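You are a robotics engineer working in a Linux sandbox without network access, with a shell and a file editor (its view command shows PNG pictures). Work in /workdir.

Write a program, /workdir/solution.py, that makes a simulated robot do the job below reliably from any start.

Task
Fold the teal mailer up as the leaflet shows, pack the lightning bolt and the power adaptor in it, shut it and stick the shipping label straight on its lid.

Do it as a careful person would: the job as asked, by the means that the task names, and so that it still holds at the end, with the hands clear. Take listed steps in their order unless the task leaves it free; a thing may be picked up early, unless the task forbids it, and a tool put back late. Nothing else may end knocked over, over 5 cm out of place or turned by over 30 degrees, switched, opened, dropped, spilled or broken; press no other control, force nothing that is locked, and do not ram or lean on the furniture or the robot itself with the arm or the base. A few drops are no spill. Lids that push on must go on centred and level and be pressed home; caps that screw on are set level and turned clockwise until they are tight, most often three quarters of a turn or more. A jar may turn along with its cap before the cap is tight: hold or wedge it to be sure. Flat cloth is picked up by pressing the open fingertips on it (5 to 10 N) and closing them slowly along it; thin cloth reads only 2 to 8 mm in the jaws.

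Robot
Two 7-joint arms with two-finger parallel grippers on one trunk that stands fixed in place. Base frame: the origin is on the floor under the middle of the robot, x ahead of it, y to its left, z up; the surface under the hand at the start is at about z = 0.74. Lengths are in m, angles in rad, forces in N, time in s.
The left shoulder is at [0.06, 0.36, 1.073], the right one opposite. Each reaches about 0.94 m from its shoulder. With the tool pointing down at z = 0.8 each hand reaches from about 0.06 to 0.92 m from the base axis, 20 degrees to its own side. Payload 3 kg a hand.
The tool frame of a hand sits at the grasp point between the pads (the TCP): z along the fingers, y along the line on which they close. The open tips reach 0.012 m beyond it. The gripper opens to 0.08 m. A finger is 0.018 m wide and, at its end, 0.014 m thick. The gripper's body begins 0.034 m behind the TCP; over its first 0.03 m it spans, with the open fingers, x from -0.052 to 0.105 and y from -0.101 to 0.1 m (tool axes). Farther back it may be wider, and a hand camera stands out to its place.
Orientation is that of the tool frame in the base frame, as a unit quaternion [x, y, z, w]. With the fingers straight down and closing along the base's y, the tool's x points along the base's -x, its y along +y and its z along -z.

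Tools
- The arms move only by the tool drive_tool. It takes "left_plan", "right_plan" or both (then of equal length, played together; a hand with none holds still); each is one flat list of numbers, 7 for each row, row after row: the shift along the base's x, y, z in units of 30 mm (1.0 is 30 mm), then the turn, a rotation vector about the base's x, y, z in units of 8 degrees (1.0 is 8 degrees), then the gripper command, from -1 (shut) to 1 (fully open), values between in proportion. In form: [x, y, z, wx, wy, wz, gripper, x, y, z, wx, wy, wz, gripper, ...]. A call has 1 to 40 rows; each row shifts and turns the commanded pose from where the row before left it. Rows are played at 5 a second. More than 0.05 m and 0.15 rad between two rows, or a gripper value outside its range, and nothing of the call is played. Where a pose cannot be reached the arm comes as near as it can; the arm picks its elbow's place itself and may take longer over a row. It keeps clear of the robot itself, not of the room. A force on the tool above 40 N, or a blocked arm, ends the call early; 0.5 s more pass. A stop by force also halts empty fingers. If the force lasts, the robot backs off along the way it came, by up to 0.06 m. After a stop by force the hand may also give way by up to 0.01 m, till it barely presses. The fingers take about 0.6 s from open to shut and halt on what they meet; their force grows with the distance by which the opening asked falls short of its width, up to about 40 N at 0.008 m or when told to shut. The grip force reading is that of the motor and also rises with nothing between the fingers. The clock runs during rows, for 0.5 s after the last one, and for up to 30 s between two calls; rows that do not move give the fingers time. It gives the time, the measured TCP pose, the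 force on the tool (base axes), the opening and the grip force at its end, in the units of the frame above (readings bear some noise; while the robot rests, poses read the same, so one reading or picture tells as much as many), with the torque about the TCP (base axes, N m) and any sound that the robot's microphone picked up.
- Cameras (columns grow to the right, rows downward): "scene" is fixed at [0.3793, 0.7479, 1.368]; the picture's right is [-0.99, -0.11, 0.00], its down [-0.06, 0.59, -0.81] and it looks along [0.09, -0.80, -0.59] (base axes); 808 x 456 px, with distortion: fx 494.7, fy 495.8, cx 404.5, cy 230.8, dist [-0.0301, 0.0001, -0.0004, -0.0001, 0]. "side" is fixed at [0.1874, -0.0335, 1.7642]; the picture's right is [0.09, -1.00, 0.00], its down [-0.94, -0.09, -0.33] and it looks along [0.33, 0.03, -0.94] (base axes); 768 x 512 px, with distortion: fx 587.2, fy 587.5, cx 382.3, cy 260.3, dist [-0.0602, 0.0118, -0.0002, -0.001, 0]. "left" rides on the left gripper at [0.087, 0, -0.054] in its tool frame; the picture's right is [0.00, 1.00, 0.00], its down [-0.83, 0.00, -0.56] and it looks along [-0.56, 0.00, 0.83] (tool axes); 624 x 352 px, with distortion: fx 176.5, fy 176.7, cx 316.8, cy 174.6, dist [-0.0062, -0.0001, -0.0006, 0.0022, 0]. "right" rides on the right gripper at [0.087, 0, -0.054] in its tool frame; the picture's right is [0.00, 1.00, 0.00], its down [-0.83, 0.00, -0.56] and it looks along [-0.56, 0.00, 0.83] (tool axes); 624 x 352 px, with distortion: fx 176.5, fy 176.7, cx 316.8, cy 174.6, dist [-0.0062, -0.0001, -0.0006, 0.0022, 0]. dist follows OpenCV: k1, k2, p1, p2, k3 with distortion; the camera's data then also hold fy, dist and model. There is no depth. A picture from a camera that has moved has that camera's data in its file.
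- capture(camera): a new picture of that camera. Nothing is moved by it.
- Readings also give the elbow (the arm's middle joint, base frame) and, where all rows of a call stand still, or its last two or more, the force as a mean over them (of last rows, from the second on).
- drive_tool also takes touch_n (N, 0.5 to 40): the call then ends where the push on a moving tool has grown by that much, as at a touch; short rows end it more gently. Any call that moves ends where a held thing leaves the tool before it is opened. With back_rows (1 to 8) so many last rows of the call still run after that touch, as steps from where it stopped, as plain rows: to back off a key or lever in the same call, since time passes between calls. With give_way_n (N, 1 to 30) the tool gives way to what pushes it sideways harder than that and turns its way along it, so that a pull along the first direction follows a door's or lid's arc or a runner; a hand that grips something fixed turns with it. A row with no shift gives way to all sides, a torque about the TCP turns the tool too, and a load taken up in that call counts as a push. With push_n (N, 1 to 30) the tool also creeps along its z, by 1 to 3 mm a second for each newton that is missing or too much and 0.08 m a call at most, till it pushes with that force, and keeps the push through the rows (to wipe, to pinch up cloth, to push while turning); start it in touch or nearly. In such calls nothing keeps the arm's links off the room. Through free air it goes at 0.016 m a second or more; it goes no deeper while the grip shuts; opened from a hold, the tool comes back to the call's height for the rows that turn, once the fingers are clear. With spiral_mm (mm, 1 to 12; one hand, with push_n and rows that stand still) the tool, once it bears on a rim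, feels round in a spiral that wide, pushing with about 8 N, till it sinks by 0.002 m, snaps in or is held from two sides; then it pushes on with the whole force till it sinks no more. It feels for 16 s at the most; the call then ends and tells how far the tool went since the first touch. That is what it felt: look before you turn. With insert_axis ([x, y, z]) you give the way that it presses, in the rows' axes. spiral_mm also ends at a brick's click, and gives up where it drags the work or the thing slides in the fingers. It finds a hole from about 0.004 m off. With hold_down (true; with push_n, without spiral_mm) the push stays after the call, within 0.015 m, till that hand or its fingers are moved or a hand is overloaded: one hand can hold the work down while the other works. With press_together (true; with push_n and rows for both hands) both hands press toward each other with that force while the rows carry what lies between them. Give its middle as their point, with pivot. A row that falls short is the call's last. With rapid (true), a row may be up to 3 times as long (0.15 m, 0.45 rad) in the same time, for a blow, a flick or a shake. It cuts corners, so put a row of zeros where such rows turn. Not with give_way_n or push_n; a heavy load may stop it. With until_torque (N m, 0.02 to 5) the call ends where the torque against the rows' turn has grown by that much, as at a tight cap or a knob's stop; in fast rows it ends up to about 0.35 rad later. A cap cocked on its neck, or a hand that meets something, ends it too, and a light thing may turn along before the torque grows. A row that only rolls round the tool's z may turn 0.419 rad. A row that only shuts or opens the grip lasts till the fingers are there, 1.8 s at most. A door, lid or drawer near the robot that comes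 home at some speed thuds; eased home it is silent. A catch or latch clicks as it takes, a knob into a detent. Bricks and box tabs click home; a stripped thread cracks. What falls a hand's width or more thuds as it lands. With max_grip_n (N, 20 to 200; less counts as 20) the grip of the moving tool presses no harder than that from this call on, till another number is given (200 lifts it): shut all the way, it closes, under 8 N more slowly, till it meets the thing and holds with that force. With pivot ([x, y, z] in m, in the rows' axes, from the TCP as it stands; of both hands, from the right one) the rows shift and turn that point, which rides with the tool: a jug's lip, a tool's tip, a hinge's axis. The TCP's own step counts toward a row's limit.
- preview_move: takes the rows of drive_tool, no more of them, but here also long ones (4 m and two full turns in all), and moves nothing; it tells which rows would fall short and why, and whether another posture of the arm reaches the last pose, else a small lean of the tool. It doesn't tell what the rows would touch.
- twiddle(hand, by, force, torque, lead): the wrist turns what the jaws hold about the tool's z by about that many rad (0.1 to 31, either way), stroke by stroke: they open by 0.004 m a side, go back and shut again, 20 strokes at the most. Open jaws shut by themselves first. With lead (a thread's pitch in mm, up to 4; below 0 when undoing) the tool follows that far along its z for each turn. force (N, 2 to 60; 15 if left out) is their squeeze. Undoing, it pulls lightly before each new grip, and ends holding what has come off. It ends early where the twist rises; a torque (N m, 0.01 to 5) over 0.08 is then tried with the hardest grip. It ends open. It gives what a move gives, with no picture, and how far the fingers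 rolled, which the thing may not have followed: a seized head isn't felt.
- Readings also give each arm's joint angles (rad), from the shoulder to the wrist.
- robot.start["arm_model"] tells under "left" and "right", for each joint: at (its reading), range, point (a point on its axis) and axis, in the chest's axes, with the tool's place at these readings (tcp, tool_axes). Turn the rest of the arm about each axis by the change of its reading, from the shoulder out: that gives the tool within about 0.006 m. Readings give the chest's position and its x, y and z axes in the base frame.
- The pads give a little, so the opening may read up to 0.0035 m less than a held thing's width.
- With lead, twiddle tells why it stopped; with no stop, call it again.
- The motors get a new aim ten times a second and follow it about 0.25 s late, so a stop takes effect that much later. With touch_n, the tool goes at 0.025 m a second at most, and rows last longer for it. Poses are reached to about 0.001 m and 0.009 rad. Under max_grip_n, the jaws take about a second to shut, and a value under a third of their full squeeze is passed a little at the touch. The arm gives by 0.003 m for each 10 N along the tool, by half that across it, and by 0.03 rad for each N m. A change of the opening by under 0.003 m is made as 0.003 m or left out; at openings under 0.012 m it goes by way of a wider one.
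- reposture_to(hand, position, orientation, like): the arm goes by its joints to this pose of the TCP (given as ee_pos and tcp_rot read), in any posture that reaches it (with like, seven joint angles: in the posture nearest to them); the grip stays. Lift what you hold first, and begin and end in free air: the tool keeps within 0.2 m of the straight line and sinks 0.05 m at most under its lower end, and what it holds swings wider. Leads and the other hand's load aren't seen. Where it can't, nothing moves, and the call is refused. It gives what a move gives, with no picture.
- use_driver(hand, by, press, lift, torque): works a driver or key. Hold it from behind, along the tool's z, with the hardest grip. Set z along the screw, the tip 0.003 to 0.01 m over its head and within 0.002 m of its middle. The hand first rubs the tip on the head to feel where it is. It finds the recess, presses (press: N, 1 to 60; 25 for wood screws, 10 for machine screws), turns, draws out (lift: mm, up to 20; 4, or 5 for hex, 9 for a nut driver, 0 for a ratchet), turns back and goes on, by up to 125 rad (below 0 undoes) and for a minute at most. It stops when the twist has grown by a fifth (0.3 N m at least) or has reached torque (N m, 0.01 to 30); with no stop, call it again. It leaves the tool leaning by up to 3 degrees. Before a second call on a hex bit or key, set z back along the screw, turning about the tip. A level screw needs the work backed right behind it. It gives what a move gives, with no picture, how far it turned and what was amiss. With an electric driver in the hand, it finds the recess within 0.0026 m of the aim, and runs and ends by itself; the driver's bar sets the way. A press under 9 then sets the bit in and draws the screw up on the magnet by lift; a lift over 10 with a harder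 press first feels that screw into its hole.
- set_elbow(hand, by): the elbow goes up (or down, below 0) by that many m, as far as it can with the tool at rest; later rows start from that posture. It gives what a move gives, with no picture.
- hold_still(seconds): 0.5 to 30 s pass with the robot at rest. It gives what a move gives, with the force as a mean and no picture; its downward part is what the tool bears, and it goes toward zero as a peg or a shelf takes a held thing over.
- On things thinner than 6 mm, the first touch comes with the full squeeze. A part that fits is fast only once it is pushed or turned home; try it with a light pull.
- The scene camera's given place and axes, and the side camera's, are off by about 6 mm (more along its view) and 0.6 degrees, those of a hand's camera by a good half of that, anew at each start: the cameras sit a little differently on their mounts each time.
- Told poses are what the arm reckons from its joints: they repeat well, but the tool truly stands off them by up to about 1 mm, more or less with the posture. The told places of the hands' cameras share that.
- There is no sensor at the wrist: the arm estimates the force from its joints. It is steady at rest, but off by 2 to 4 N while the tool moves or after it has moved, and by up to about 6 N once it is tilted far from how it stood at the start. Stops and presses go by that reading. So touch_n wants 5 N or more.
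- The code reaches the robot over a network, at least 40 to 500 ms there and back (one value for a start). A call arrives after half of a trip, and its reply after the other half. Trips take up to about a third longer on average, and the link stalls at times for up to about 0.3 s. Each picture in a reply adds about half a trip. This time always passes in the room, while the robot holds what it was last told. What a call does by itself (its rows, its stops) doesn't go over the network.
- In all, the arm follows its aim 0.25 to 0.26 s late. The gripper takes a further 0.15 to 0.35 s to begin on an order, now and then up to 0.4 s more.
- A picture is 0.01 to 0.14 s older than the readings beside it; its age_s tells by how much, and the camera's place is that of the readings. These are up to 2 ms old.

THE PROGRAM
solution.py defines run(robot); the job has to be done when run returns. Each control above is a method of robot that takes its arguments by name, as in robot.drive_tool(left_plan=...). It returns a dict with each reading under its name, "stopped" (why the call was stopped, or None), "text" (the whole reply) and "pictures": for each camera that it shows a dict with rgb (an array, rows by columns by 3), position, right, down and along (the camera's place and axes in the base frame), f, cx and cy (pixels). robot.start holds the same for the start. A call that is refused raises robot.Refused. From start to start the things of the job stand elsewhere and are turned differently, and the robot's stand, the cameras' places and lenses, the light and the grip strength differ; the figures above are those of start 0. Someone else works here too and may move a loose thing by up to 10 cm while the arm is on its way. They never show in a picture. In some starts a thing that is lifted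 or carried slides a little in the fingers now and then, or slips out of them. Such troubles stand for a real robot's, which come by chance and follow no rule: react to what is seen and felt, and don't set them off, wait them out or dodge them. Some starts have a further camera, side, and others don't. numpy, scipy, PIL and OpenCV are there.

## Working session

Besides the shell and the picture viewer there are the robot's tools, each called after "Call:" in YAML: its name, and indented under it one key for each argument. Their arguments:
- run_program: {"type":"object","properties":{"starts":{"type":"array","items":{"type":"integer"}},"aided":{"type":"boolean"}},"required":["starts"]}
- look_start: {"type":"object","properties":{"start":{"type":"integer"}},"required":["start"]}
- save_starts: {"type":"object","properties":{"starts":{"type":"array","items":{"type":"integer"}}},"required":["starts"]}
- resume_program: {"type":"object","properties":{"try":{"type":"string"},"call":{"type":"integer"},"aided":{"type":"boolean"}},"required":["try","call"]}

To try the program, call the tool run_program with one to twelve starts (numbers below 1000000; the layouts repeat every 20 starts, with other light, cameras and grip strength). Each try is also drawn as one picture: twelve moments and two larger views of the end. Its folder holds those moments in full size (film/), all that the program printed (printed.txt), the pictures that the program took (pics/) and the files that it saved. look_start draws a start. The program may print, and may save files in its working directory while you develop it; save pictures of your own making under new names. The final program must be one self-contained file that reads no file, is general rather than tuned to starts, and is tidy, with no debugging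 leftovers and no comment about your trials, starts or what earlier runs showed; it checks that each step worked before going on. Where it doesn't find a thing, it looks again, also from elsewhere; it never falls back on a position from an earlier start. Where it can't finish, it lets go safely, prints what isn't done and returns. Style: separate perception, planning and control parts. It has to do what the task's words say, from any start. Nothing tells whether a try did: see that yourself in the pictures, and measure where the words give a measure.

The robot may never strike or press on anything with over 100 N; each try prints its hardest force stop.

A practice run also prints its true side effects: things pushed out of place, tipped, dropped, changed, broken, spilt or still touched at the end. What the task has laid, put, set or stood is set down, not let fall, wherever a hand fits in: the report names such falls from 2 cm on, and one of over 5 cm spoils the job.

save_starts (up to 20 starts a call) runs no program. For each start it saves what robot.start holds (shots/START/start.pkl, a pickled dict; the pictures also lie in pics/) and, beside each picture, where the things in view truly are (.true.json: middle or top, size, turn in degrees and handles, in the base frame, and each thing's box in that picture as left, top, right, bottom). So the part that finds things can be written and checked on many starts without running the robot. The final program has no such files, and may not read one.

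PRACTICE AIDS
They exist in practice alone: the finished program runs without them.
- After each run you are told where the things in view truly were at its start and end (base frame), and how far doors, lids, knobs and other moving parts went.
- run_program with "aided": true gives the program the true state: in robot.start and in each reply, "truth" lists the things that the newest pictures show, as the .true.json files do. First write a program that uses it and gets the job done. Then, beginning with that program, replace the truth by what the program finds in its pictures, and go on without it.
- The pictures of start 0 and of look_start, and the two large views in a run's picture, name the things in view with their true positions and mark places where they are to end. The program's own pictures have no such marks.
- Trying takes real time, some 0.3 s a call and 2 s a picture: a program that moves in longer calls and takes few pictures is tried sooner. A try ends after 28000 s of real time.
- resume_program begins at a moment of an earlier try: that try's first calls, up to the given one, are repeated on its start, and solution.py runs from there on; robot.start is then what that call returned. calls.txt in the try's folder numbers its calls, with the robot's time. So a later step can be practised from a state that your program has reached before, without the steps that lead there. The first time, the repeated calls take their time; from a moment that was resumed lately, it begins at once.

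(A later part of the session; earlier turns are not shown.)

```bash
cd /workdir; wc -l src/*.py; cat src/see.py
```

```text
   77 src/card.py
  179 src/ctl.py
   60 src/dev.py
  133 src/geo.py
  749 src/job.py
    1 src/m1.py
   12 src/main.py
  405 src/plan.py
  308 src/see.py
   13 src/t1.py
 1937 total

# ======================================================================================
# Perception: models of the things are fitted to the outlines in the hands' pictures.
# A thing's state is a dict of x, y, z, yaw, pitch and roll, and for the mailer its creases.
# ======================================================================================

WOOD = np.array([170.0, 140.0, 102.0])   # every picture is balanced so that the table has this colour
ON_TABLE = {"x": 30.0, "y": 30.0, "yaw": 10.0}   # how far a thing on the table may be off a guess


def excess(a, b):
    return (a - b) / (a + b + 20)


# For each colour, the test that its pixels pass and a level that falls at its edges.
COLOURS = {
    "teal": lambda r, g, b: (excess(g, r) > 0.12, g - r),
    "yellow": lambda r, g, b: ((excess(g, b) > 0.33) & (excess(g, r) > -0.14), g - 1.5 * b),
    "grey": lambda r, g, b: ((abs(r - b) < 0.08 * (r + b) + 14) & (abs(g - r) < 0.06 * (g + r) + 9), -g),
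    "white": lambda r, g, b: ((b > 165) & (r > 165), b),
    "wood": lambda r, g, b: ((abs(excess(r, g) - 0.09) < 0.05) & (abs(excess(r, b) - 0.24) < 0.08) & (r > 70), r - b),
}


def place_of(state):
    return Place((state["x"], state["y"], state["z"]), state["yaw"], 1, state.get("pitch", 0.0), state.get("roll", 0.0))


def state_of(place):
    return dict(zip("xyz", place.origin), yaw=place.yaw, pitch=place.pitch, roll=place.roll)


def signed_area(polygon):
    x, y = np.asarray(polygon, float).T[:2]
    return (x @ np.roll(y, -1) - y @ np.roll(x, -1)) / 2


def level_face(outline, z):
    """An outline at a height, anticlockwise from above."""
    face = np.array([(x, y, z) for x, y in outline], float)
    return face if signed_area(face) > 0 else face[::-1]


def prism(outline, low, high):
    top, foot = level_face(outline, high), level_face(outline, low)
    return [top] + [np.array([top[i], top[i - 1], foot[i - 1], foot[i]]) for i in range(len(top))]


def rectangle(x0, x1, y0, y1):
    return [(x0, y0), (x1, y0), (x1, y1), (x0, y1)]


class Shape:
    """Faces of one colour, each anticlockwise from outside. A mailer's faces ride on its panels."""

    def __init__(self, colour, faces, panels=None):
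        self.colour, self.faces, self.panels = colour, faces, panels
        self.rings = np.split(np.arange(sum(map(len, faces))), np.cumsum([len(face) for face in faces])[:-1])

    def corners(self, state):
        faces = self.faces
        if self.panels:
            placed = fold(state)
            faces = [face @ placed[name][0].T + placed[name][1] for name, face in zip(self.panels, faces)]
        return place_of(state).point(np.vstack(faces))


def bolt_faces():
    """Two zigzags of tube, each the other turned half round."""
    faces, line = [], np.array([(-55.0, -6.0), (0.5, 19.5), (4.0, 6.2), (50.0, 12.6)])
    for a, b in [*zip(line, line[1:]), *zip(-line, -line[1:])]:
        across = np.array([a[1] - b[1], b[0] - a[0]]) * 2.8 / np.linalg.norm(b - a)
        faces += prism([a - across, b - across, b + across, a + across], 5.0, 16.0)
    return faces


SHAPES = {
    MAILER: Shape("teal", [level_face(panel.outline, z)[::way] for z, way in ((CARD, 1), (0, -1)) for panel in PANELS.values()],
                  2 * list(PANELS)),
    BOLT.name: Shape("yellow", bolt_faces()),
    ADAPTOR.name: Shape("grey", prism(both_ways([(30, -18.8), (32.7, -16), (32.7, 16), (30, 18.8)]), 1.3, 20.7)),
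    LABEL: Shape("white", [level_face(rectangle(-30, 30, -45, 45), 0.0)]),
    "feeder": Shape("grey", prism(rectangle(*FEEDER[0]), -FEEDER_HEIGHT, 0.0)),
}


class View:
    """One picture. `mount` is how far its camera sits off its told place: a shift and a turn in its own axes."""

    def __init__(self, picture, mount):
        self.mount = mount
        self.position = np.array(picture["position"]) * 1000
        self.axes = np.array([picture["right"], picture["down"], picture["along"]])
        self.focal = np.array([picture["f"], picture.get("fy", picture["f"])])
        self.centre = np.array([picture["cx"], picture["cy"]])
        self.distortion = np.array(picture.get("dist", [0.0] * 5), float)
        rgb = np.asarray(picture["rgb"], np.float32)
        r, g, b = rgb.transpose(2, 0, 1)
        wood = (r > 90) & (0.72 * r < g) & (g < 0.92 * r) & (0.48 * r < b) & (b < 0.72 * r)
        self.rgb = rgb * (WOOD / np.median(rgb[wood], axis=0)).astype(np.float32) if wood.sum() > 2000 else rgb
        self.size = np.array(r.shape[::-1])
        self.layers = {}

    def layer(self, colour):
        """The pixels of a colour, with specks and print closed, and its level."""
        if colour not in self.layers:
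            mask, level = COLOURS[colour](*self.rgb.transpose(2, 0, 1))
            self.layers[colour] = cv2.morphologyEx(mask.astype(np.float32), cv2.MORPH_CLOSE, np.ones((3, 3))), level
        return self.layers[colour]

    def mounted(self):
        return self.position + self.mount[:3] @ self.axes, spin(self.mount[3:]) @ self.axes

    def project(self, points):
        position, axes = self.mounted()
        seen = (points - position) @ axes.T
        x, y = (seen[:, :2] / np.maximum(seen[:, 2:], 5.0)).T
        k1, k2, p1, p2, k3 = self.distortion
        r = x * x + y * y
        near = np.minimum(r, 6.0)
        swell, fade = 1 + near * (k1 + near * (k2 + near * k3)), near / np.maximum(r, 1e-9)
        bent = np.c_[x * swell + fade * (2 * p1 * x * y + p2 * (r + 2 * x * x)),
                     y * swell + fade * (p1 * (r + 2 * y * y) + 2 * p2 * x * y)]
        return bent * self.focal + self.centre

    def ground(self, pixels, z):
        """Where the rays through pixels meet the level z; far off for those that never do."""
        position, axes = self.mounted()
        flat = cv2.undistortPoints(((pixels - self.centre) / self.focal)[:, None], np.eye(3), self.distortion)[:, 0]
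        rays = np.c_[flat, np.ones(len(flat))] @ axes
        return position + rays * ((z - position[2]) / np.minimum(rays[:, 2:], -1e-3))

    def shows(self, colour, points):
        return sample(self.layer(colour)[0], self.project(points)) > 0.5

    def silhouette(self, shape, corners):
        """The pixels that a shape covers, and those of its faces that are turned to the camera."""
        pixels, cover = self.project(corners), np.zeros(self.size[::-1], np.uint8)
        rings = [ring for ring in shape.rings if signed_area(pixels[ring]) < 0]
        for ring in rings:
            cv2.fillPoly(cover, [np.round(pixels[ring] * 16).astype(np.int32)], 1, shift=4)
        return cover, rings


def sample(image, pixels):
    """An image's values at an array of pixel positions; zero outside it."""
    return map_coordinates(image, np.moveaxis(pixels[..., ::-1], -1, 0), order=1)


class Outline:
    """Points along a shape's outline in one view, each with the nearest edge of its colour across that outline."""

    def __init__(self, view, shape, corners, reach):
        self.view = view
        cover, rings = view.silhouette(shape, corners)
        sides = np.array([(a, b) for ring in rings for a, b in zip(ring, np.roll(ring, -1))], int).reshape(-1, 2)
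        pixels = view.project(corners)
        counts = np.clip(np.linalg.norm(pixels[sides[:, 0]] - pixels[sides[:, 1]], axis=1) / 3, 1, 30).astype(int)
        self.ends = np.repeat(sides, counts, axis=0)
        self.parts = np.array([(i + 0.5) / count for count in counts for i in range(count)])[:, None]
        points = self.points(corners)
        along = self.points(corners, 0.01) - points
        normals = np.c_[-along[:, 1], along[:, 0]] / (np.linalg.norm(along, axis=1, keepdims=True) + 1e-9)
        cover = cover.astype(np.float32)
        keep = (sample(cover, points + 2.5 * normals) < 0.3) & (sample(cover, points - normals) > 0.5)
        keep &= ((points > 4) & (points < view.size - 5)).all(axis=1)
        self.ends, self.parts, self.normals, points = self.ends[keep], self.parts[keep], normals[keep], points[keep]

        steps = np.arange(-reach - 3, reach + 3.1, 0.5)
        mask, level = (sample(image, points[:, None] + steps[:, None] * self.normals[:, None]) for image in view.layer(shape.colour))
        leaving = (mask[:, 3:-9] - mask[:, 9:-3]) * (1 - 0.5 * (steps[6:-6] / reach) ** 2)
        window = leaving.argmax(axis=1)[:, None] + np.arange(1, 11)
        fall = np.maximum(np.take_along_axis(level[:, :-1] - level[:, 1:], window, axis=1), 0) ** 2 + 1e-6
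        self.edges = points + self.normals * ((steps[window] + 0.25) * fall).sum(axis=1, keepdims=True) / fall.sum(axis=1, keepdims=True)
        self.found = leaving.max(axis=1) > 0.3

    def points(self, corners, further=0.0):
        start, end = corners[self.ends[:, 0]], corners[self.ends[:, 1]]
        return self.view.project(start + (end - start) * (self.parts + further))

    def misses(self, corners):
        """How many pixels each point lies off its edge."""
        return ((self.points(corners) - self.edges) * self.normals).sum(axis=1)[self.found]


def overlap(shape, state, views):
    """How many more of the pixels that a shape covers have its colour than have not."""
    corners = shape.corners(state)
    return sum((2 * view.layer(shape.colour)[0][view.silhouette(shape, corners)[0] > 0] - 1).sum() for view in views)


def search(shape, state, spreads, views):
    """A rough fit: changes one value at a time, by ever smaller steps, while the overlap grows."""
    best = overlap(shape, state, views)
    for scale in (1.0, 0.5, 0.25, 0.12):
        for _ in range(6):
            before = best
            for name, spread in spreads.items():
                for way in (scale, -scale):
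                    trial = {**state, name: state.get(name, 0.0) + way * spread}
                    score = overlap(shape, trial, views)
                    if score > best:
                        best, state = score, trial
            if best == before:
                break
    return state


def refine(shape, state, spreads, views, mounts=()):
    """A fine fit to the edges, which also adjusts the given cameras' mounts.

    `spreads` tells which values are free and how far they may be off. The result's "support"
    is the share of the outline that lies on an edge."""
    state = {**dict.fromkeys(spreads, 0.0), **state}
    knobs = [(state, name, spread, state[name]) for name, spread in spreads.items()]
    knobs += [(mount, i, spread, 0.0) for mount in mounts for i, spread in enumerate([3.0] * 3 + [0.3] * 3)]

    def misses():
        corners = shape.corners(state)
        return np.concatenate([outline.misses(corners) for outline in outlines])

    for reach, tolerance in ((8, 4.0), (5, 2.0), (3, 1.0), (3, 0.6), (3, 0.6)):
        outlines = [Outline(view, shape, shape.corners(state), reach) for view in views]
        miss, slopes = misses(), []
        for values, key, spread, _ in knobs:
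            values[key] += 0.01 * spread
            slopes.append((misses() - miss) / 0.01)
            values[key] -= 0.01 * spread
        slopes, change = np.array(slopes).T, np.zeros(len(knobs))
        strayed = np.array([(values[key] - first) / spread for values, key, spread, first in knobs])
        for _ in range(4):
            weighted = slopes.T / (1 + ((miss + slopes @ change) / tolerance) ** 2) ** 2 * 0.3
            change = -np.linalg.solve(weighted @ slopes + np.eye(len(knobs)), weighted @ miss + strayed)
        for (values, key, spread, _), amount in zip(knobs, change):
            values[key] += amount * spread
    state["support"] = (abs(misses()) < 1.2).sum() / max(20, sum(len(outline.found) for outline in outlines))
    return state


def best_fit(shape, guesses, spreads, views):
    """The best fit near any of the guessed states."""
    starts = [*guesses, *(search(shape, guess, spreads, views) for guess in guesses)]
    return max((refine(shape, start, spreads, views) for start in starts), key=lambda fit: overlap(shape, fit, views))


def discover(shape, state, views):
    """Looks for a thing at every patch of its colour and about its size that lies within the arms' reach."""
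    def middle(mask):
        return view.ground(np.argwhere(mask)[::3, ::-1], state["z"])[:, :2].mean(axis=0)

    def centred(yaw):
        guess = {**state, "x": centre[0], "y": centre[1], "yaw": yaw}
        for _ in range(2):
            cover = view.silhouette(shape, shape.corners(guess))[0]
            if cover.any():
                guess.update(zip("xy", (guess["x"], guess["y"]) + centre - middle(cover)))
        return guess

    fits, tried = [{**state, "support": 0.0}], []
    for view in views:
        _, labels, stats, _ = cv2.connectedComponentsWithStats(view.layer(shape.colour)[0].astype(np.uint8))
        for label in np.flatnonzero(stats[1:, cv2.CC_STAT_AREA] > 25) + 1:
            centre = middle(labels == label)
            if not (100 < centre[0] < 1000 and abs(centre[1]) < 750) or any(np.linalg.norm(centre - old) < 10 for old in tried):
                continue
            if 0.25 < stats[label, cv2.CC_STAT_AREA] / (1 + view.silhouette(shape, shape.corners(centred(0)))[0].sum()) < 2.5:
                tried.append(centre)
                turns = sorted(map(centred, range(-180, 180, 15)), key=lambda turn: -overlap(shape, turn, views))
                fits += [refine(shape, search(shape, turn, ON_TABLE, views), ON_TABLE, views) for turn in turns[:3]]
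    return max(fits, key=lambda fit: fit["support"])


def toward_feeder(label, views):
    """The label's state, turned half round if need be so that its +y end lies on the feeder."""
    return max((label, {**label, "yaw": label["yaw"] + 180}), key=lambda state: overlap(SHAPES["feeder"], state, views))


def bare(points, views):
    """Which points of the table show nothing but table in some view."""
    return np.any([view.shows("wood", points) for view in views], axis=0)


def table_edge(views):
    """The x of the table's near edge."""
    xs = np.arange(100.0, 650.0, 2.0)
    lines = [bare(np.c_[xs, np.full((len(xs), 2), (y, TABLE))], views) for y in range(-400, 401, 40)]
    return float(np.percentile([xs[np.argmax(np.convolve(line, np.ones(6), "valid"))] for line in lines], 25))


class Eyes:
    """The hands' cameras."""

    def __init__(self, robot):
        self.robot = robot
        self.mounts = {hand: np.zeros(6) for hand in SIDE}

    def views(self, *hands):
        self.robot.hold_still(seconds=0.5)
        return [View(self.robot.capture(camera=hand)["pictures"][hand], self.mounts[hand]) for hand in hands or SIDE]

    def calibrate(self, sheet, views):
        """Finds how the cameras sit on their mounts, from views of the flat sheet. Returns the sheet's state."""
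        for mount in self.mounts.values():
            mount[:] = 0
        for _ in range(2):
            sheet = refine(SHAPES[MAILER], sheet, ON_TABLE, views, self.mounts.values())
        return sheet
```

```bash
cd /workdir; cat src/geo.py src/card.py
```

```text
import re
import time
from collections import namedtuple
from contextlib import contextmanager

import cv2
import numpy as np
from scipy.ndimage import map_coordinates
from scipy.spatial.transform import Rotation

# ======================================================================================
# Geometry. Lengths are in mm and angles in degrees; only the Arms class speaks metres.
# ======================================================================================

TIP = 12.2          # fingertips, beyond the TCP
HALF_FINGER = 8.7   # half a finger's width
FINGER = 14.0       # a finger's thickness at its end
UP = np.array([0.0, 0.0, 1.0])
HAND = {1: "right", -1: "left"}
SIDE = {"right": 1, "left": -1}
MIDDLE_HEADING = {"left": 125.0, "right": -125.0}   # the middle of each wrist's roll

Pose = namedtuple("Pose", "pos rot width")


def sin(angle):
    return np.sin(np.radians(angle))


def cos(angle):
    return np.cos(np.radians(angle))


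def wrap(angle, middle=0.0):
    return (angle - middle + 180.0) % 360.0 - 180.0 + middle


def toward(heading, amount=1.0):
    return np.array([cos(heading), sin(heading)]) * amount


def spin(vector):
    """The rotation matrix of a rotation vector given in degrees."""
    return cv2.Rodrigues(np.radians(np.asarray(vector, float)))[0]


def attitude(heading, lean=(0.0, 0.0)):
    """The tool pointing down with its camera toward `heading`, then its wrist leant toward +x and +y."""
    upright = np.array([[cos(heading), sin(heading), 0], [sin(heading), -cos(heading), 0], [0, 0, -1]])
    return spin([-lean[1], lean[0], 0]) @ upright


def heading_and_lean(rot):
    """The inverse of attitude()."""
    wrist = -rot[:, 2]
    flat = np.hypot(wrist[0], wrist[1])
    lean = wrist[:2] / max(flat, 1e-9) * np.degrees(np.arctan2(flat, wrist[2]))
    upright = spin([lean[1], -lean[0], 0]) @ rot
    return np.degrees(np.arctan2(upright[1, 0], upright[0, 0])), lean


def corner(heading, lean, direction, width=0.0):
    """The corner of the fingertips (tool axes) that stands out farthest in a direction."""
    signs = np.sign(np.round(np.asarray(direction, float) @ attitude(heading, lean), 6))
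    return np.array([signs[0] * HALF_FINGER, signs[1] * (width / 2 + FINGER), TIP])


class Place:
    """A frame on the table. With side -1 its x is mirrored, so that one plan serves either hand."""

    def __init__(self, origin, yaw, side=1, pitch=0.0, roll=0.0):
        self.origin = np.array(origin, float)
        self.yaw, self.side, self.pitch, self.roll = float(yaw), side, pitch, roll
        self.axes = Rotation.from_euler("ZXY", [yaw, pitch, roll], degrees=True).as_matrix() @ np.diag([side, 1.0, 1.0])

    def mirrored(self, side):
        return Place(self.origin, self.yaw, side, self.pitch, self.roll)

    def point(self, local):
        return self.origin + np.asarray(local, float) @ self.axes.T

    def local(self, point):
        return (np.asarray(point, float) - self.origin) @ self.axes

    def pose(self, point, heading, lean=(0.0, 0.0), width=0.0, tip=(0.0, 0.0, TIP)):
        """The pose that puts the tool's point `tip` (tool axes) at `point`."""
        rot = attitude(heading, lean)
        pos = np.asarray(point, float) - rot @ np.asarray(tip, float)
        return Pose(self.point(pos), self.axes @ rot @ np.diag([1.0, self.side, 1.0]), width)


def shifted(pose, by, width=None):
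    return Pose(pose.pos + np.asarray(by, float), pose.rot, pose.width if width is None else width)


def opened(pose, width):
    return pose._replace(width=width)


def backed(pose, by):
    """A pose drawn back along its tool."""
    return shifted(pose, -by * pose.rot[:, 2])


def raised(pose, height):
    """A pose lifted to at least a height."""
    return shifted(pose, max(0.0, height - pose.pos[2]) * UP)


def between(hand, start, end, step, turn):
    """Poses from start to end, rolling the wrist the way that its range allows."""
    (h0, lean0), (h1, lean1) = heading_and_lean(start.rot), heading_and_lean(end.rot)
    h0, h1 = wrap(h0, MIDDLE_HEADING[hand]), wrap(h1, MIDDLE_HEADING[hand])
    if abs(wrap(h1 - h0)) < 20:
        h1 = h0 + wrap(h1 - h0)
    angle = np.hypot(h1 - h0, np.linalg.norm(lean1 - lean0))
    count = max(1, int(np.ceil(max(np.linalg.norm(end.pos - start.pos) / step, angle / turn) - 1e-6)))
    return [Pose(start.pos + (end.pos - start.pos) * t,
                 attitude(h0 + (h1 - h0) * t, lean0 + (lean1 - lean0) * t),
                 start.width + (end.width - start.width) * t)
            for t in np.arange(1, count + 1) / count]


def stepped(hand, path, step, turn):
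    """A path cut into short steps. A number in the path sets the step length from there on."""
    poses = [path[0]]
    for item in path[1:]:
        if isinstance(item, Pose):
            poses += between(hand, poses[-1], item, step, turn)
        else:
            step = item
    return poses


# ======================================================================================
# The mailer. Its frame: the middle of its floor, y toward the lid, z up from the table.
# ======================================================================================

TABLE = 740.0
CARD = 3.0
MID = CARD / 2
HALF_DEPTH = 56.3     # front and back creases
EAR_X = 90.0
SIDE_X = 93.2
WALL = 63.1           # every wall's height, crease to crease
TOP_Z = MID + WALL
LID_END = 229.1       # the crease between lid and tuck flap
WING_X = 82.0

Panel = namedtuple("Panel", "parent hinge outward outline")


def both_ways(half):
    return half + [(-x, y) for x, y in reversed(half)]


def flat_panels():
    panels = {
        "floor": Panel(None, None, None, both_ways([(93.2, -56.3), (93.2, 56.3)])),
        "front": Panel("floor", (0, -56.3), (0, -1), both_ways([(90, -56.3), (90, -119.3), (10.5, -119.3), (6, -110)])),
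        "back": Panel("floor", (0, 56.3), (0, 1), both_ways([(90, 56.3), (90, 119.4)])),
        "lid": Panel("back", (0, 119.4), (0, 1), both_ways([(82, 119.4), (82, 229.1)])),
        "tuck": Panel("lid", (0, 229.1), (0, 1), both_ways([(77.5, 229.1), (76, 266), (71, 279), (59, 285)])),
    }
    ear = [(90, 59), (141.3, 60), (141.3, 101.5), (116, 115), (90, 117)]
    for side, name in HAND.items():
        def add(part, parent, hinge, outline):
            panels[f"{name} {part}"] = Panel(parent, (side * hinge, 0), (side, 0), [(side * x, y) for x, y in outline])

        add("front ear", "front", EAR_X, [(x, -y) for x, y in ear])
        add("back ear", "back", EAR_X, ear)
        add("wing", "lid", WING_X, [(82, 121), (97, 125), (112, 136), (125, 152), (135.2, 169), (135.2, 203), (82, 222)])
        add("outer", "floor", SIDE_X, [(93.2, -57.5), (156.3, -57.5), (156.3, 57.5), (93.2, 57.5)])
        add("top", f"{name} outer", 156.3, [(156.3, -54), (163, -54), (163, 54), (156.3, 54)])
        add("inner", f"{name} top", 163, [(163, -53.5), (222.7, -50.7), (222.7, 50.7), (163, 53.5)])
    return panels


PANELS = flat_panels()


def fold(angles):
    """For each panel, the rotation and shift that take it from the flat sheet to the given crease angles."""
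    placed = {"floor": (np.eye(3), np.zeros(3))}
    for name, panel in PANELS.items():
        if panel.parent:
            rot, shift = placed[panel.parent]
            hinge = np.array([*panel.hinge, MID])
            own = spin(np.array([panel.outward[1], -panel.outward[0], 0]) * angles.get(name, 0.0))
            placed[name] = rot @ own, rot @ (hinge - own @ hinge) + shift
    return placed


def on_panel(angles, name, x, y, off=0.0):
    """Where a point of the flat sheet, `off` above its middle plane, lies once folded."""
    rot, shift = fold(angles)[name]
    return rot @ np.array([x, y, MID + off]) + shift



# The other things. An item is gripped at `heading`, and goes to `spot` in the box, turned by `turn`.
Item = namedtuple("Item", "name size heading width grip_z spot turn")
BOLT = Item("lightning bolt", (120.0, 50.0), -153.0, 38.0, 6.0, (-20.0, 2.0), 45.0)
ADAPTOR = Item("power adaptor", (66.0, 38.0), 180.0, 38.0, 10.0, (40.0, -5.0), 90.0)
ITEMS = (BOLT, ADAPTOR)
LABEL = "shipping label"
MAILER = "teal mailer"
FEEDER = [(-60, 60, -20.5, 97.5), (-30, 30, -45, 0)]   # its body and the label's free end, in the label's frame
FEEDER_HEIGHT = 75.0
```

```bash
cd /workdir; sed -n 1,380p src/job.py
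```

```text
# ======================================================================================
# Control: the job
# ======================================================================================

# A step is tried until `done` holds. `expect` gives the creases that it should leave.
Step = namedtuple("Step", "name act expect done")
ATTEMPTS = 5
SEEN = 0.55       # the least support for a fit to be trusted
GLIMPSED = 0.35   # the same where the thing is partly hidden


def rolled(name):
    return {f"{name} {part}": 90.0 for part in ("front ear", "back ear", "outer", "top", "inner")}


class Job:
    def __init__(self, robot):
        self.arms = Arms(robot)
        self.eyes = Eyes(robot)
        self.troubles = (Trouble, robot.Refused)
        self.mailer = {"z": TABLE}   # its state, as last seen
        self.places = {}             # the goods and the label
        self.packed = set()
        self.locked = set()          # the sides whose tabs have clicked home
        self.labelled = self.smoothed = False
        self.edge = self.sites = None
        self.attempt = 0

    @property
    def box(self):
        return place_of(self.mailer)

    def crease(self, name):
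        return self.mailer.get(name, 0.0)

    # ---- looking

    def overview(self, number=0):
        self.arms.bring({hand: (lookout(side, number), self.arms.joints(hand)) for side, hand in HAND.items()})
        return self.eyes.views()

    def find(self, name, state, views=None):
        """Searches the whole table for a thing, from one lookout after another."""
        for number in range(3):
            views = views if views and number == 0 else self.overview(number)
            found = discover(SHAPES[name], state, views)
            dbg(self, f'find {name} {number}', est=(name, found))
            if found["support"] > (GLIMPSED if name == MAILER and not self.sites else SEEN):
                return toward_feeder(found, views) if name == LABEL else found
        raise Trouble(f"the {name} is nowhere to be seen")

    def locate(self, item, views=None):
        self.places[item.name] = place_of(self.find(item.name, {"z": TABLE}, views))

    def survey(self):
        """Calibrates the cameras on the flat sheet, finds the things, and chooses where to work."""
        overview = self.overview()
        self.mailer = self.find(MAILER, {"z": TABLE}, overview)
        self.stand_back()
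        views = overview + self.eyes.views()
        self.arms.go_both({hand: [watch(side, self.box.origin, 120, 140, 10)] for side, hand in HAND.items()})
        self.mailer = self.eyes.calibrate(self.mailer, views + self.eyes.views())
        dbg(self, f'calibrated {self.eyes.mounts}', est=(MAILER, self.mailer))
        if self.mailer["support"] < 0.8:
            raise Trouble("the views of the sheet do not agree")
        for item in ITEMS:
            self.locate(item, overview)
        self.places[LABEL] = place_of(self.find(LABEL, {"z": TABLE + FEEDER_HEIGHT}, overview))
        self.edge = table_edge(overview)
        self.sites = choose_sites(self.edge, self.places[LABEL])
        dbg(self, f'edge {self.edge} sites {[site.origin[:2] for site in self.sites]}')

    def watching(self, hand):
        return watch(SIDE[hand], self.box.origin)

    def stand_back(self, left=ELBOW_OUT, right=ELBOW_OUT):
        self.arms.bring({"left": (self.watching("left"), left), "right": (self.watching("right"), right)})

    def look(self, expect=None):
        """Measures the mailer from both sides, and also from the front if its wings are in question."""
        expect = expect or {}
        spreads = {**ON_TABLE, **dict.fromkeys(expect, 20.0)}
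        if self.crease("back") > 30:
            spreads = {"front": 3.0, "back": 3.0, "lid": 3.0, "tuck": 8.0, **spreads}
        self.stand_back()
        views = self.eyes.views()
        if "left wing" in expect or "right wing" in expect:
            views += self.overview()
        guesses = [{**self.mailer, **expect}] + [self.mailer] * bool(expect)
        fit = best_fit(SHAPES[MAILER], guesses, spreads, views)
        dbg(self, 'look', est=(MAILER, fit))
        if fit["support"] < SEEN:
            self.mailer = self.find(MAILER, self.mailer)
            self.stand_back()
            fit = best_fit(SHAPES[MAILER], [self.mailer, {**self.mailer, **expect}], spreads, self.eyes.views())
        self.mailer = {**fit, **{name: angle for side in self.locked for name, angle in rolled(HAND[side]).items()}}

    def has_moved(self, *hands):
        """A quick look at the mailer from where the hands are, which takes note if it is elsewhere."""
        fit = best_fit(SHAPES[MAILER], [self.mailer], ON_TABLE, self.eyes.views(*hands))
        dbg(self, 'confirm', est=(MAILER, fit))
        moved = np.linalg.norm(self.box.local(place_of(fit).origin)) > 12
        if moved:
            self.mailer = fit
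        return moved

    def confirm(self):
        """A last look before the hands touch the mailer."""
        if self.has_moved():
            raise Trouble("the mailer has moved")

    # ---- making room

    def sheet_site(self):
        return room_for_front(self.box, self.places[LABEL], self.edge)

    def in_the_way(self):
        zones = busy_zones(self.sites, self.sheet_site())
        return [item for item in ITEMS if gap(footprint(item, self.places[item.name]), zones) < 4]

    def clear_site(self):
        """Moves those of the goods aside that lie where the hands will need room."""
        for item in self.in_the_way():
            views, zones = self.overview(), busy_zones(self.sites, self.sheet_site()) + [(self.box, SHEET)]
            self.locate(item, views)
            own = [(self.places[item.name], [outskirts(item, 15)])]
            for goal, points in waiting_places(item, zones, self.sites.home):
                if all(gap(point[None], own) == 0 for point in points[~bare(points, views)]):
                    break
            else:
                raise Trouble(f"there is no room for the {item.name}")
            dbg(self, f'{item.name} to {goal.origin} {goal.yaw}')
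            goal = handy(item, goal)
            with self.carrying(item, goal):
                self.put_down(item, goal)

    def slide_sheet(self):
        """Slides the flat sheet away from the feeder, under two open fingers. It lags behind them."""
        arms, frame, shift = self.arms, self.box, self.sheet_site().origin - self.box.origin
        hand = HAND[self.near_side()]
        start = Pose(frame.origin + (TIP + CARD + 1) * UP, attitude(-90 * SIDE[hand]), 80.0)
        arms.go(hand, shifted(start, 110 * UP))
        self.confirm()
        arms.go(hand, shifted(start, 5 * UP))
        if not arms.touch(hand, -11 * UP):
            raise Trouble("the sheet is not under the hand")
        pressing = shifted(arms.told[hand], -1.5 * UP)
        arms.go(hand, 0.5, pressing, 1.5, shifted(pressing, 1.4 * shift))
        dbg(self, 'slid', hand)
        arms.let_up(hand)
        self.mailer.update(zip("xyz", frame.origin + shift))

    # ---- the front and back walls

    def near_side(self):
        """The side whose hand reaches the middle of the mailer best."""
        return 1 if self.box.origin[1] < 130 else -1

    def front_side(self):
        """The side on which the front wall lies."""
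        return 1 if cos(self.box.yaw) > -0.05 else -1

    def raise_front(self):
        """One hand holds the sheet down. The other pushes against its front edge and drags that up."""
        arms, frame = self.arms, self.box.mirrored(self.front_side())
        lifter, holder = HAND[frame.side], HAND[-frame.side]

        def tip():
            return frame.local(arms.measured(lifter).pos) + attitude(-90) @ NAIL

        def felt(hand):
            return (arms.force(hand) @ frame.axes)[1]

        def bite(edge):
            y, z, pull = edge + 2.5, floor - 0.2, 4.0
            paths = {lifter: [15.0, edge_push(frame, edge - 5, 12), edge_push(frame, edge - 5, 4),
                              1.0, edge_push(frame, edge - 5, z), 0.8, edge_push(frame, y, z)],
                     holder: [3.0, sheet_hold(frame, floor + CARD + 1), 1.0, sheet_hold(frame, floor - 6, pull)]}
            for _ in range(6):
                if arms.move(paths, step=0.8):
                    return False, max(edge, tip()[1])
                dbg(self, 'in', lifter, holder)
                if -felt(lifter) > 10.5:
                    break
                y += np.clip((12.5 + felt(lifter)) / 2, 0.8, 3.0)
                pull += np.clip((7 - felt(holder)) / 3, 0, 2)
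                paths = {lifter: [edge_push(frame, y, z)], holder: [sheet_hold(frame, floor - 6, pull)]}
            edge = tip()[1] + 1.0
            arc = [edge_push(frame, y + WALL * (1 - cos(angle)), z + WALL * sin(angle)) for angle in range(4, 49, 4)]
            return not arms.move({lifter: arc}) and -felt(lifter) > 4.5, edge

        edge, floor = -HALF_DEPTH - WALL, 0.0
        ways = {holder: [sheet_hold(frame, 220, -60), sheet_hold(frame, 120, -30)],
                lifter: [edge_push(frame, -125, 220), edge_push(frame, -100, 120)]}
        arms.ready({holder: [self.watching(holder), *ways[holder], sheet_hold(frame, 0)],
                    lifter: [self.watching(lifter), *ways[lifter], edge_push(frame, edge - 5, 0), behind_front(frame, edge, 110)]},
                   self.attempt // 2)
        arms.go_both(ways)
        self.confirm()
        if self.crease("front") < 12:
            arms.go_both({holder: [sheet_hold(frame, 20, -30)], lifter: [edge_push(frame, -90, 7)]})
            if not arms.touch(lifter, -9 * UP):
                raise Trouble("the sheet is not under the hand")
            floor = tip()[2] - CARD
            arms.go(lifter, edge_push(frame, -90, 12), edge_push(frame, edge - 5, 12))
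            arms.go(holder, sheet_hold(frame, 8))
            for _ in range(6):
                lifted, edge = bite(edge)
                dbg(self, 'top', lifter, holder)
                arms.go(lifter, edge_push(frame, edge - 5, tip()[2] + 2), step=15)
                if lifted:
                    break
            else:
                raise Trouble("the front edge does not come up")
        else:
            arms.go_both({holder: [sheet_hold(frame, 8), 2.0, sheet_hold(frame, -3)], lifter: [edge_push(frame, edge - 10, 60)]})
        arms.go(lifter, edge_push(frame, edge - 5, 7), *[behind_front(frame, edge, angle) for angle in range(20, 111, 5)], step=15)
        arms.wait(3)
        dbg(self, 'over', lifter, holder)
        arms.go(lifter, *[behind_front(frame, edge, angle) for angle in range(100, 54, -10)])
        arms.go_both({lifter: [shifted(arms.told[lifter], frame.axes @ (0, -10, 90)), edge_push(frame, -125, 220)],
                      holder: [sheet_hold(frame, 10), sheet_hold(frame, 140), sheet_hold(frame, 230, -60)]})

    def plan_carry(self):
        """The hand, grasp and first posture with the most ease to carry the sheet to its site."""
        options, wall = [], self.crease("front")
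        for side, hand in HAND.items():
            frame = self.box.mirrored(side)
            hanging = Place((450, 20, TABLE + CARRY), -90, side, SLOPE)
            for cost, grasp in ((0, (60, 0)), (0.04, (60, 180)), (0.08, (-30, 0)), (0.12, (-30, 180))):
                path = [shifted(wall_pinch(frame, grasp, wall, 40, 130), 160 * UP), *carry_path(frame, grasp, wall, hanging)]
                joints, ease = self.arms.reach[hand].follow(path[::-1], ELBOW_WIDE - np.radians([0] * 6 + [grasp[1]]))
                options.append((min(ease, 0.12) - cost - 0.03 * (side != self.front_side()), frame, grasp, hanging, path, joints))
        return sorted(options, key=lambda option: -option[0])[self.attempt // 2][1:]

    def begin_back(self):
        """Carries the sheet to its site, and bends its back crease while it hangs in the air."""
        arms, wall = self.arms, self.crease("front")
        frame, grasp, hanging, path, joints = self.plan_carry()
        carrier, bender = HAND[frame.side], HAND[-frame.side]
        dbg(self, f'carry {carrier} {grasp} {joints}')
        arms.bring({bender: (aside(-frame.side, hanging.origin), ELBOW_UP)})
        arms.bring({carrier: (path[0], joints)}, 0.1)
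        arms.go(carrier, wall_pinch(frame, grasp, wall, 40, 130))
        self.confirm()
        arms.go(carrier, wall_pinch(frame, grasp, wall, 40))
        arms.pinch(carrier, "the front wall")
        try:
            arms.go(carrier, 8.0, path[2], 20.0, *path[3:], turn=4)
            dbg(self, 'carried', carrier)
            arms.swing_elbow(carrier, ELBOW_WIDE)
            dbg(self, 'swung', carrier)
            self.bend_back(hanging.mirrored(-frame.side))
        finally:
            self.lay_down(self.sites.laying.mirrored(frame.side), grasp)

    def bend_back(self, frame):
        arms, hand = self.arms, HAND[frame.side]
        arms.go(hand, shifted(wing_pinch(frame, 0, 80, 130), 100 * UP))
        guess = {**self.mailer, **state_of(frame), "front": HANGING, "back": 0.0}
        fit = best_fit(SHAPES[MAILER], [guess], {**ON_TABLE, "z": 20.0, "pitch": 6.0, "roll": 6.0, "back": 5.0}, self.eyes.views(hand))
        dbg(self, f'hanging {place_of(fit).origin - frame.origin} {np.array([fit[k] for k in ("yaw", "pitch", "roll", "back")])} {fit["support"]:.2f}', hand, est=(MAILER, fit))
        if fit["support"] < SEEN:
            raise Trouble("the sheet does not hang as it should")
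        frame = place_of(fit).mirrored(frame.side)
        arms.go(hand, shifted(wing_pinch(frame, 0, 80, 70), 30 * UP), wing_pinch(frame, 0, 80, 45), 15.0, wing_pinch(frame, 0, 80))
        arms.pinch(hand, "the lid's wing")
        arms.go(hand, *[wing_pinch(frame, angle, 0) for angle in range(5, 126, 5)])
        arms.wait(3)
        dbg(self, '125', 'left', 'right')
        arms.go(hand, *[wing_pinch(frame, angle, 0) for angle in range(120, 64, -5)])

    def lay_down(self, site, grasp):
        """Lays the hanging sheet on the table, once the other hand is out of the way."""
        arms, carrier, bender = self.arms, HAND[site.side], HAND[-site.side]
        arms.grip(bender, 50)
        clear = backed(arms.told[bender], 60)
        arms.move({bender: [clear, shifted(backed(clear, 60), 40 * UP), aside(-site.side, site.origin)]})
        if arms.measured(carrier).width > 1.5:
            low, down = shifted(wall_pinch(site, grasp, 55, 0), (max(0, 450 - site.origin[0]), 0, 30)), wall_pinch(site, grasp, 68, 0)
            arms.move({carrier: [20.0, shifted(low, 140 * UP), low, 8.0, shifted(wall_pinch(site, grasp, 55, 0), 25 * UP)]})
            for _ in range(3):
                arms.move({carrier: [shifted(down, UP)] * 4}, step=8.0)
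                arms.let_go(carrier, 60, 6 * down.rot[:, 2])
                guesses = [{**self.mailer, **state_of(site), "back": back} for back in (57.0, 0.0)]
                fit = best_fit(SHAPES[MAILER], guesses, ON_TABLE, self.eyes.views())
                dbg(self, 'released', est=(MAILER, fit))
                if site.local(place_of(fit).origin)[1] < 16:
                    break
            self.mailer.update(state_of(site))
        arms.grip(carrier, 60)
        arms.go(carrier, 12.0, backed(arms.told[carrier], 60), 45.0, wall_pinch(site, grasp, 88, 60, 220))
        dbg(self, 'laid', carrier, bender)

    def overfold_walls(self):
        """Bends the back and front walls far inward and dwells there, so that they spring back to about upright."""
        arms, frame, other = self.arms, self.box, self.box.mirrored(-1)
        pusher, holder = "right", "left"
        clear = HALF_DEPTH + 229 * cos(min(self.crease("back"), 80)) + 65

        def push(way):
            arms.go(pusher, *[wall_push(frame, way, angle) for angle in range(90, 141, 5)],
                    2.0, wall_push(frame, way, 145), wall_push(frame, way, 148.5), step=12)
            arms.wait(3)
            dbg(self, 'over', 'left', 'right')
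            arms.go(pusher, *[wall_push(frame, way, angle) for angle in range(140, 89, -10)])

        arms.go_both({holder: [flap_hold(other, 150)], pusher: [rear(frame, 190, clear, 260, 0)]})
        self.confirm()
        arms.go(holder, flap_hold(other, 8), 2.0, flap_hold(other, CARD + 1))
        arms.hold_down(holder)
        arms.go(pusher, rear(frame, 50, clear, 150, 0), rear(frame, 40, clear - 15, 80, 5), rear(frame, 30, 170, 55, 18),
                12.0, rear(frame, 30, 110, 50, 28), rear(frame, 30, 80, 50, 30))
        push(1)
        arms.go(pusher, rear(frame, 30, 115, 55, 25), rear(frame, 30, 165, 110, 0), rear(frame, 60, 160, 270, 0),
                frame.pose((120, 0, 270), 0), frame.pose((60, -110, 230), -90), frame.pose((30, -110, 120), -90),
                frame.pose((30, -110, 46), -90))
        push(-1)
        arms.go(pusher, frame.pose((30, -110, 46), -90), frame.pose((30, -120, 140), -90), frame.pose((150, -80, 260), -45))
        arms.let_up(holder)

    # ---- the sides

    def take_front_wall(self, frame):
        arms, holder, there = self.arms, HAND[-frame.side], wall_hold(frame, 36)
        arms.go(holder, shifted(backed(there, 90), frame.axes @ (-60, 0, 60)), shifted(backed(there, 90), frame.axes @ (0, -10, 0)))
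        self.confirm()
        arms.go(holder, 20.0, backed(there, 35), there)
        arms.pinch(holder, "the front wall")
        dbg(self, 'holding', holder)

    def drag(self, site, side):
        """Draws the box to a site by its front wall, which the hand opposite `side` holds."""
        frame, goal = self.box.mirrored(side), site.mirrored(side)
        self.arms.go_both({HAND[side]: [watch(side, site.origin, 230)], HAND[-side]: [wall_hold(frame, 0)]})
        self.arms.go(HAND[-side], wall_hold(goal, 0), step=12, turn=3)
        self.mailer.update(state_of(site))
        return goal

    def leave_front_wall(self, frame):
        arms, holder = self.arms, HAND[-frame.side]
        arms.let_go(holder, 30, -4 * UP)
        there = arms.told[holder]
        arms.go(holder, backed(there, 45), shifted(there, frame.axes @ (-60, -20, 90)), shifted(there, frame.axes @ (-150, 10, 170)))

    def fold_ears(self, frame, fixed):
        """Turns one side's ears in. The walls are `fixed` once the other side is rolled."""
        arms, hand = self.arms, HAND[frame.side]
        out = frame.axes @ (1, 0, 0)

        def front(angle):
            return ear_push(frame, -1, angle, 0, (0, 0), 88 if fixed else HELD)

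        def back(angle):
            return back_ear_push(frame, angle, fixed)

        arms.go(hand, shifted(front(-18), 90 * UP + 40 * out), shifted(front(-18), 50 * UP), front(-18),
                15.0, *map(front, range(-10, 147, 12)))
        arms.wait(3)
        dbg(self, 'dwell', hand)
        start = shifted(back(0), frame.axes @ (3, 14, 0))
        arms.go(hand, *map(front, range(130, 69, -20)), frame.pose((175, -60, 110), 0, width=80),
                shifted(start, 50 * out + 50 * UP), shifted(start, 25 * out), start, 15.0, *map(back, range(0, 151, 10)))
        arms.wait(3)
        dbg(self, 'dwell', hand)
        arms.go(hand, *map(back, range(135, 74, -15)), shifted(back(75), 40 * UP + 10 * out))
        if fixed:
            arms.go(hand, frame.pose((220, -20, 130), -90))
            return
        arms.go(hand, back_ear_pinch(frame, 68, 40, 45), back_ear_pinch(frame, 68, 40))
        arms.pinch(hand, "the back ear")
        arms.go(hand, *[back_ear_pinch(frame, wall, 0) for wall in range(72, 97, 3)])
        arms.grip(hand, 30)
        arms.go(hand, back_ear_pinch(frame, 86, 30), back_ear_pinch(frame, 86, 30, 50),
                shifted(back_ear_pinch(frame, 80, 0, 70), 120 * out))

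    def check_ears(self, frame):
        hand = HAND[frame.side]
        self.arms.go(hand, ramp(frame, 270, 140, 0, 35))
```

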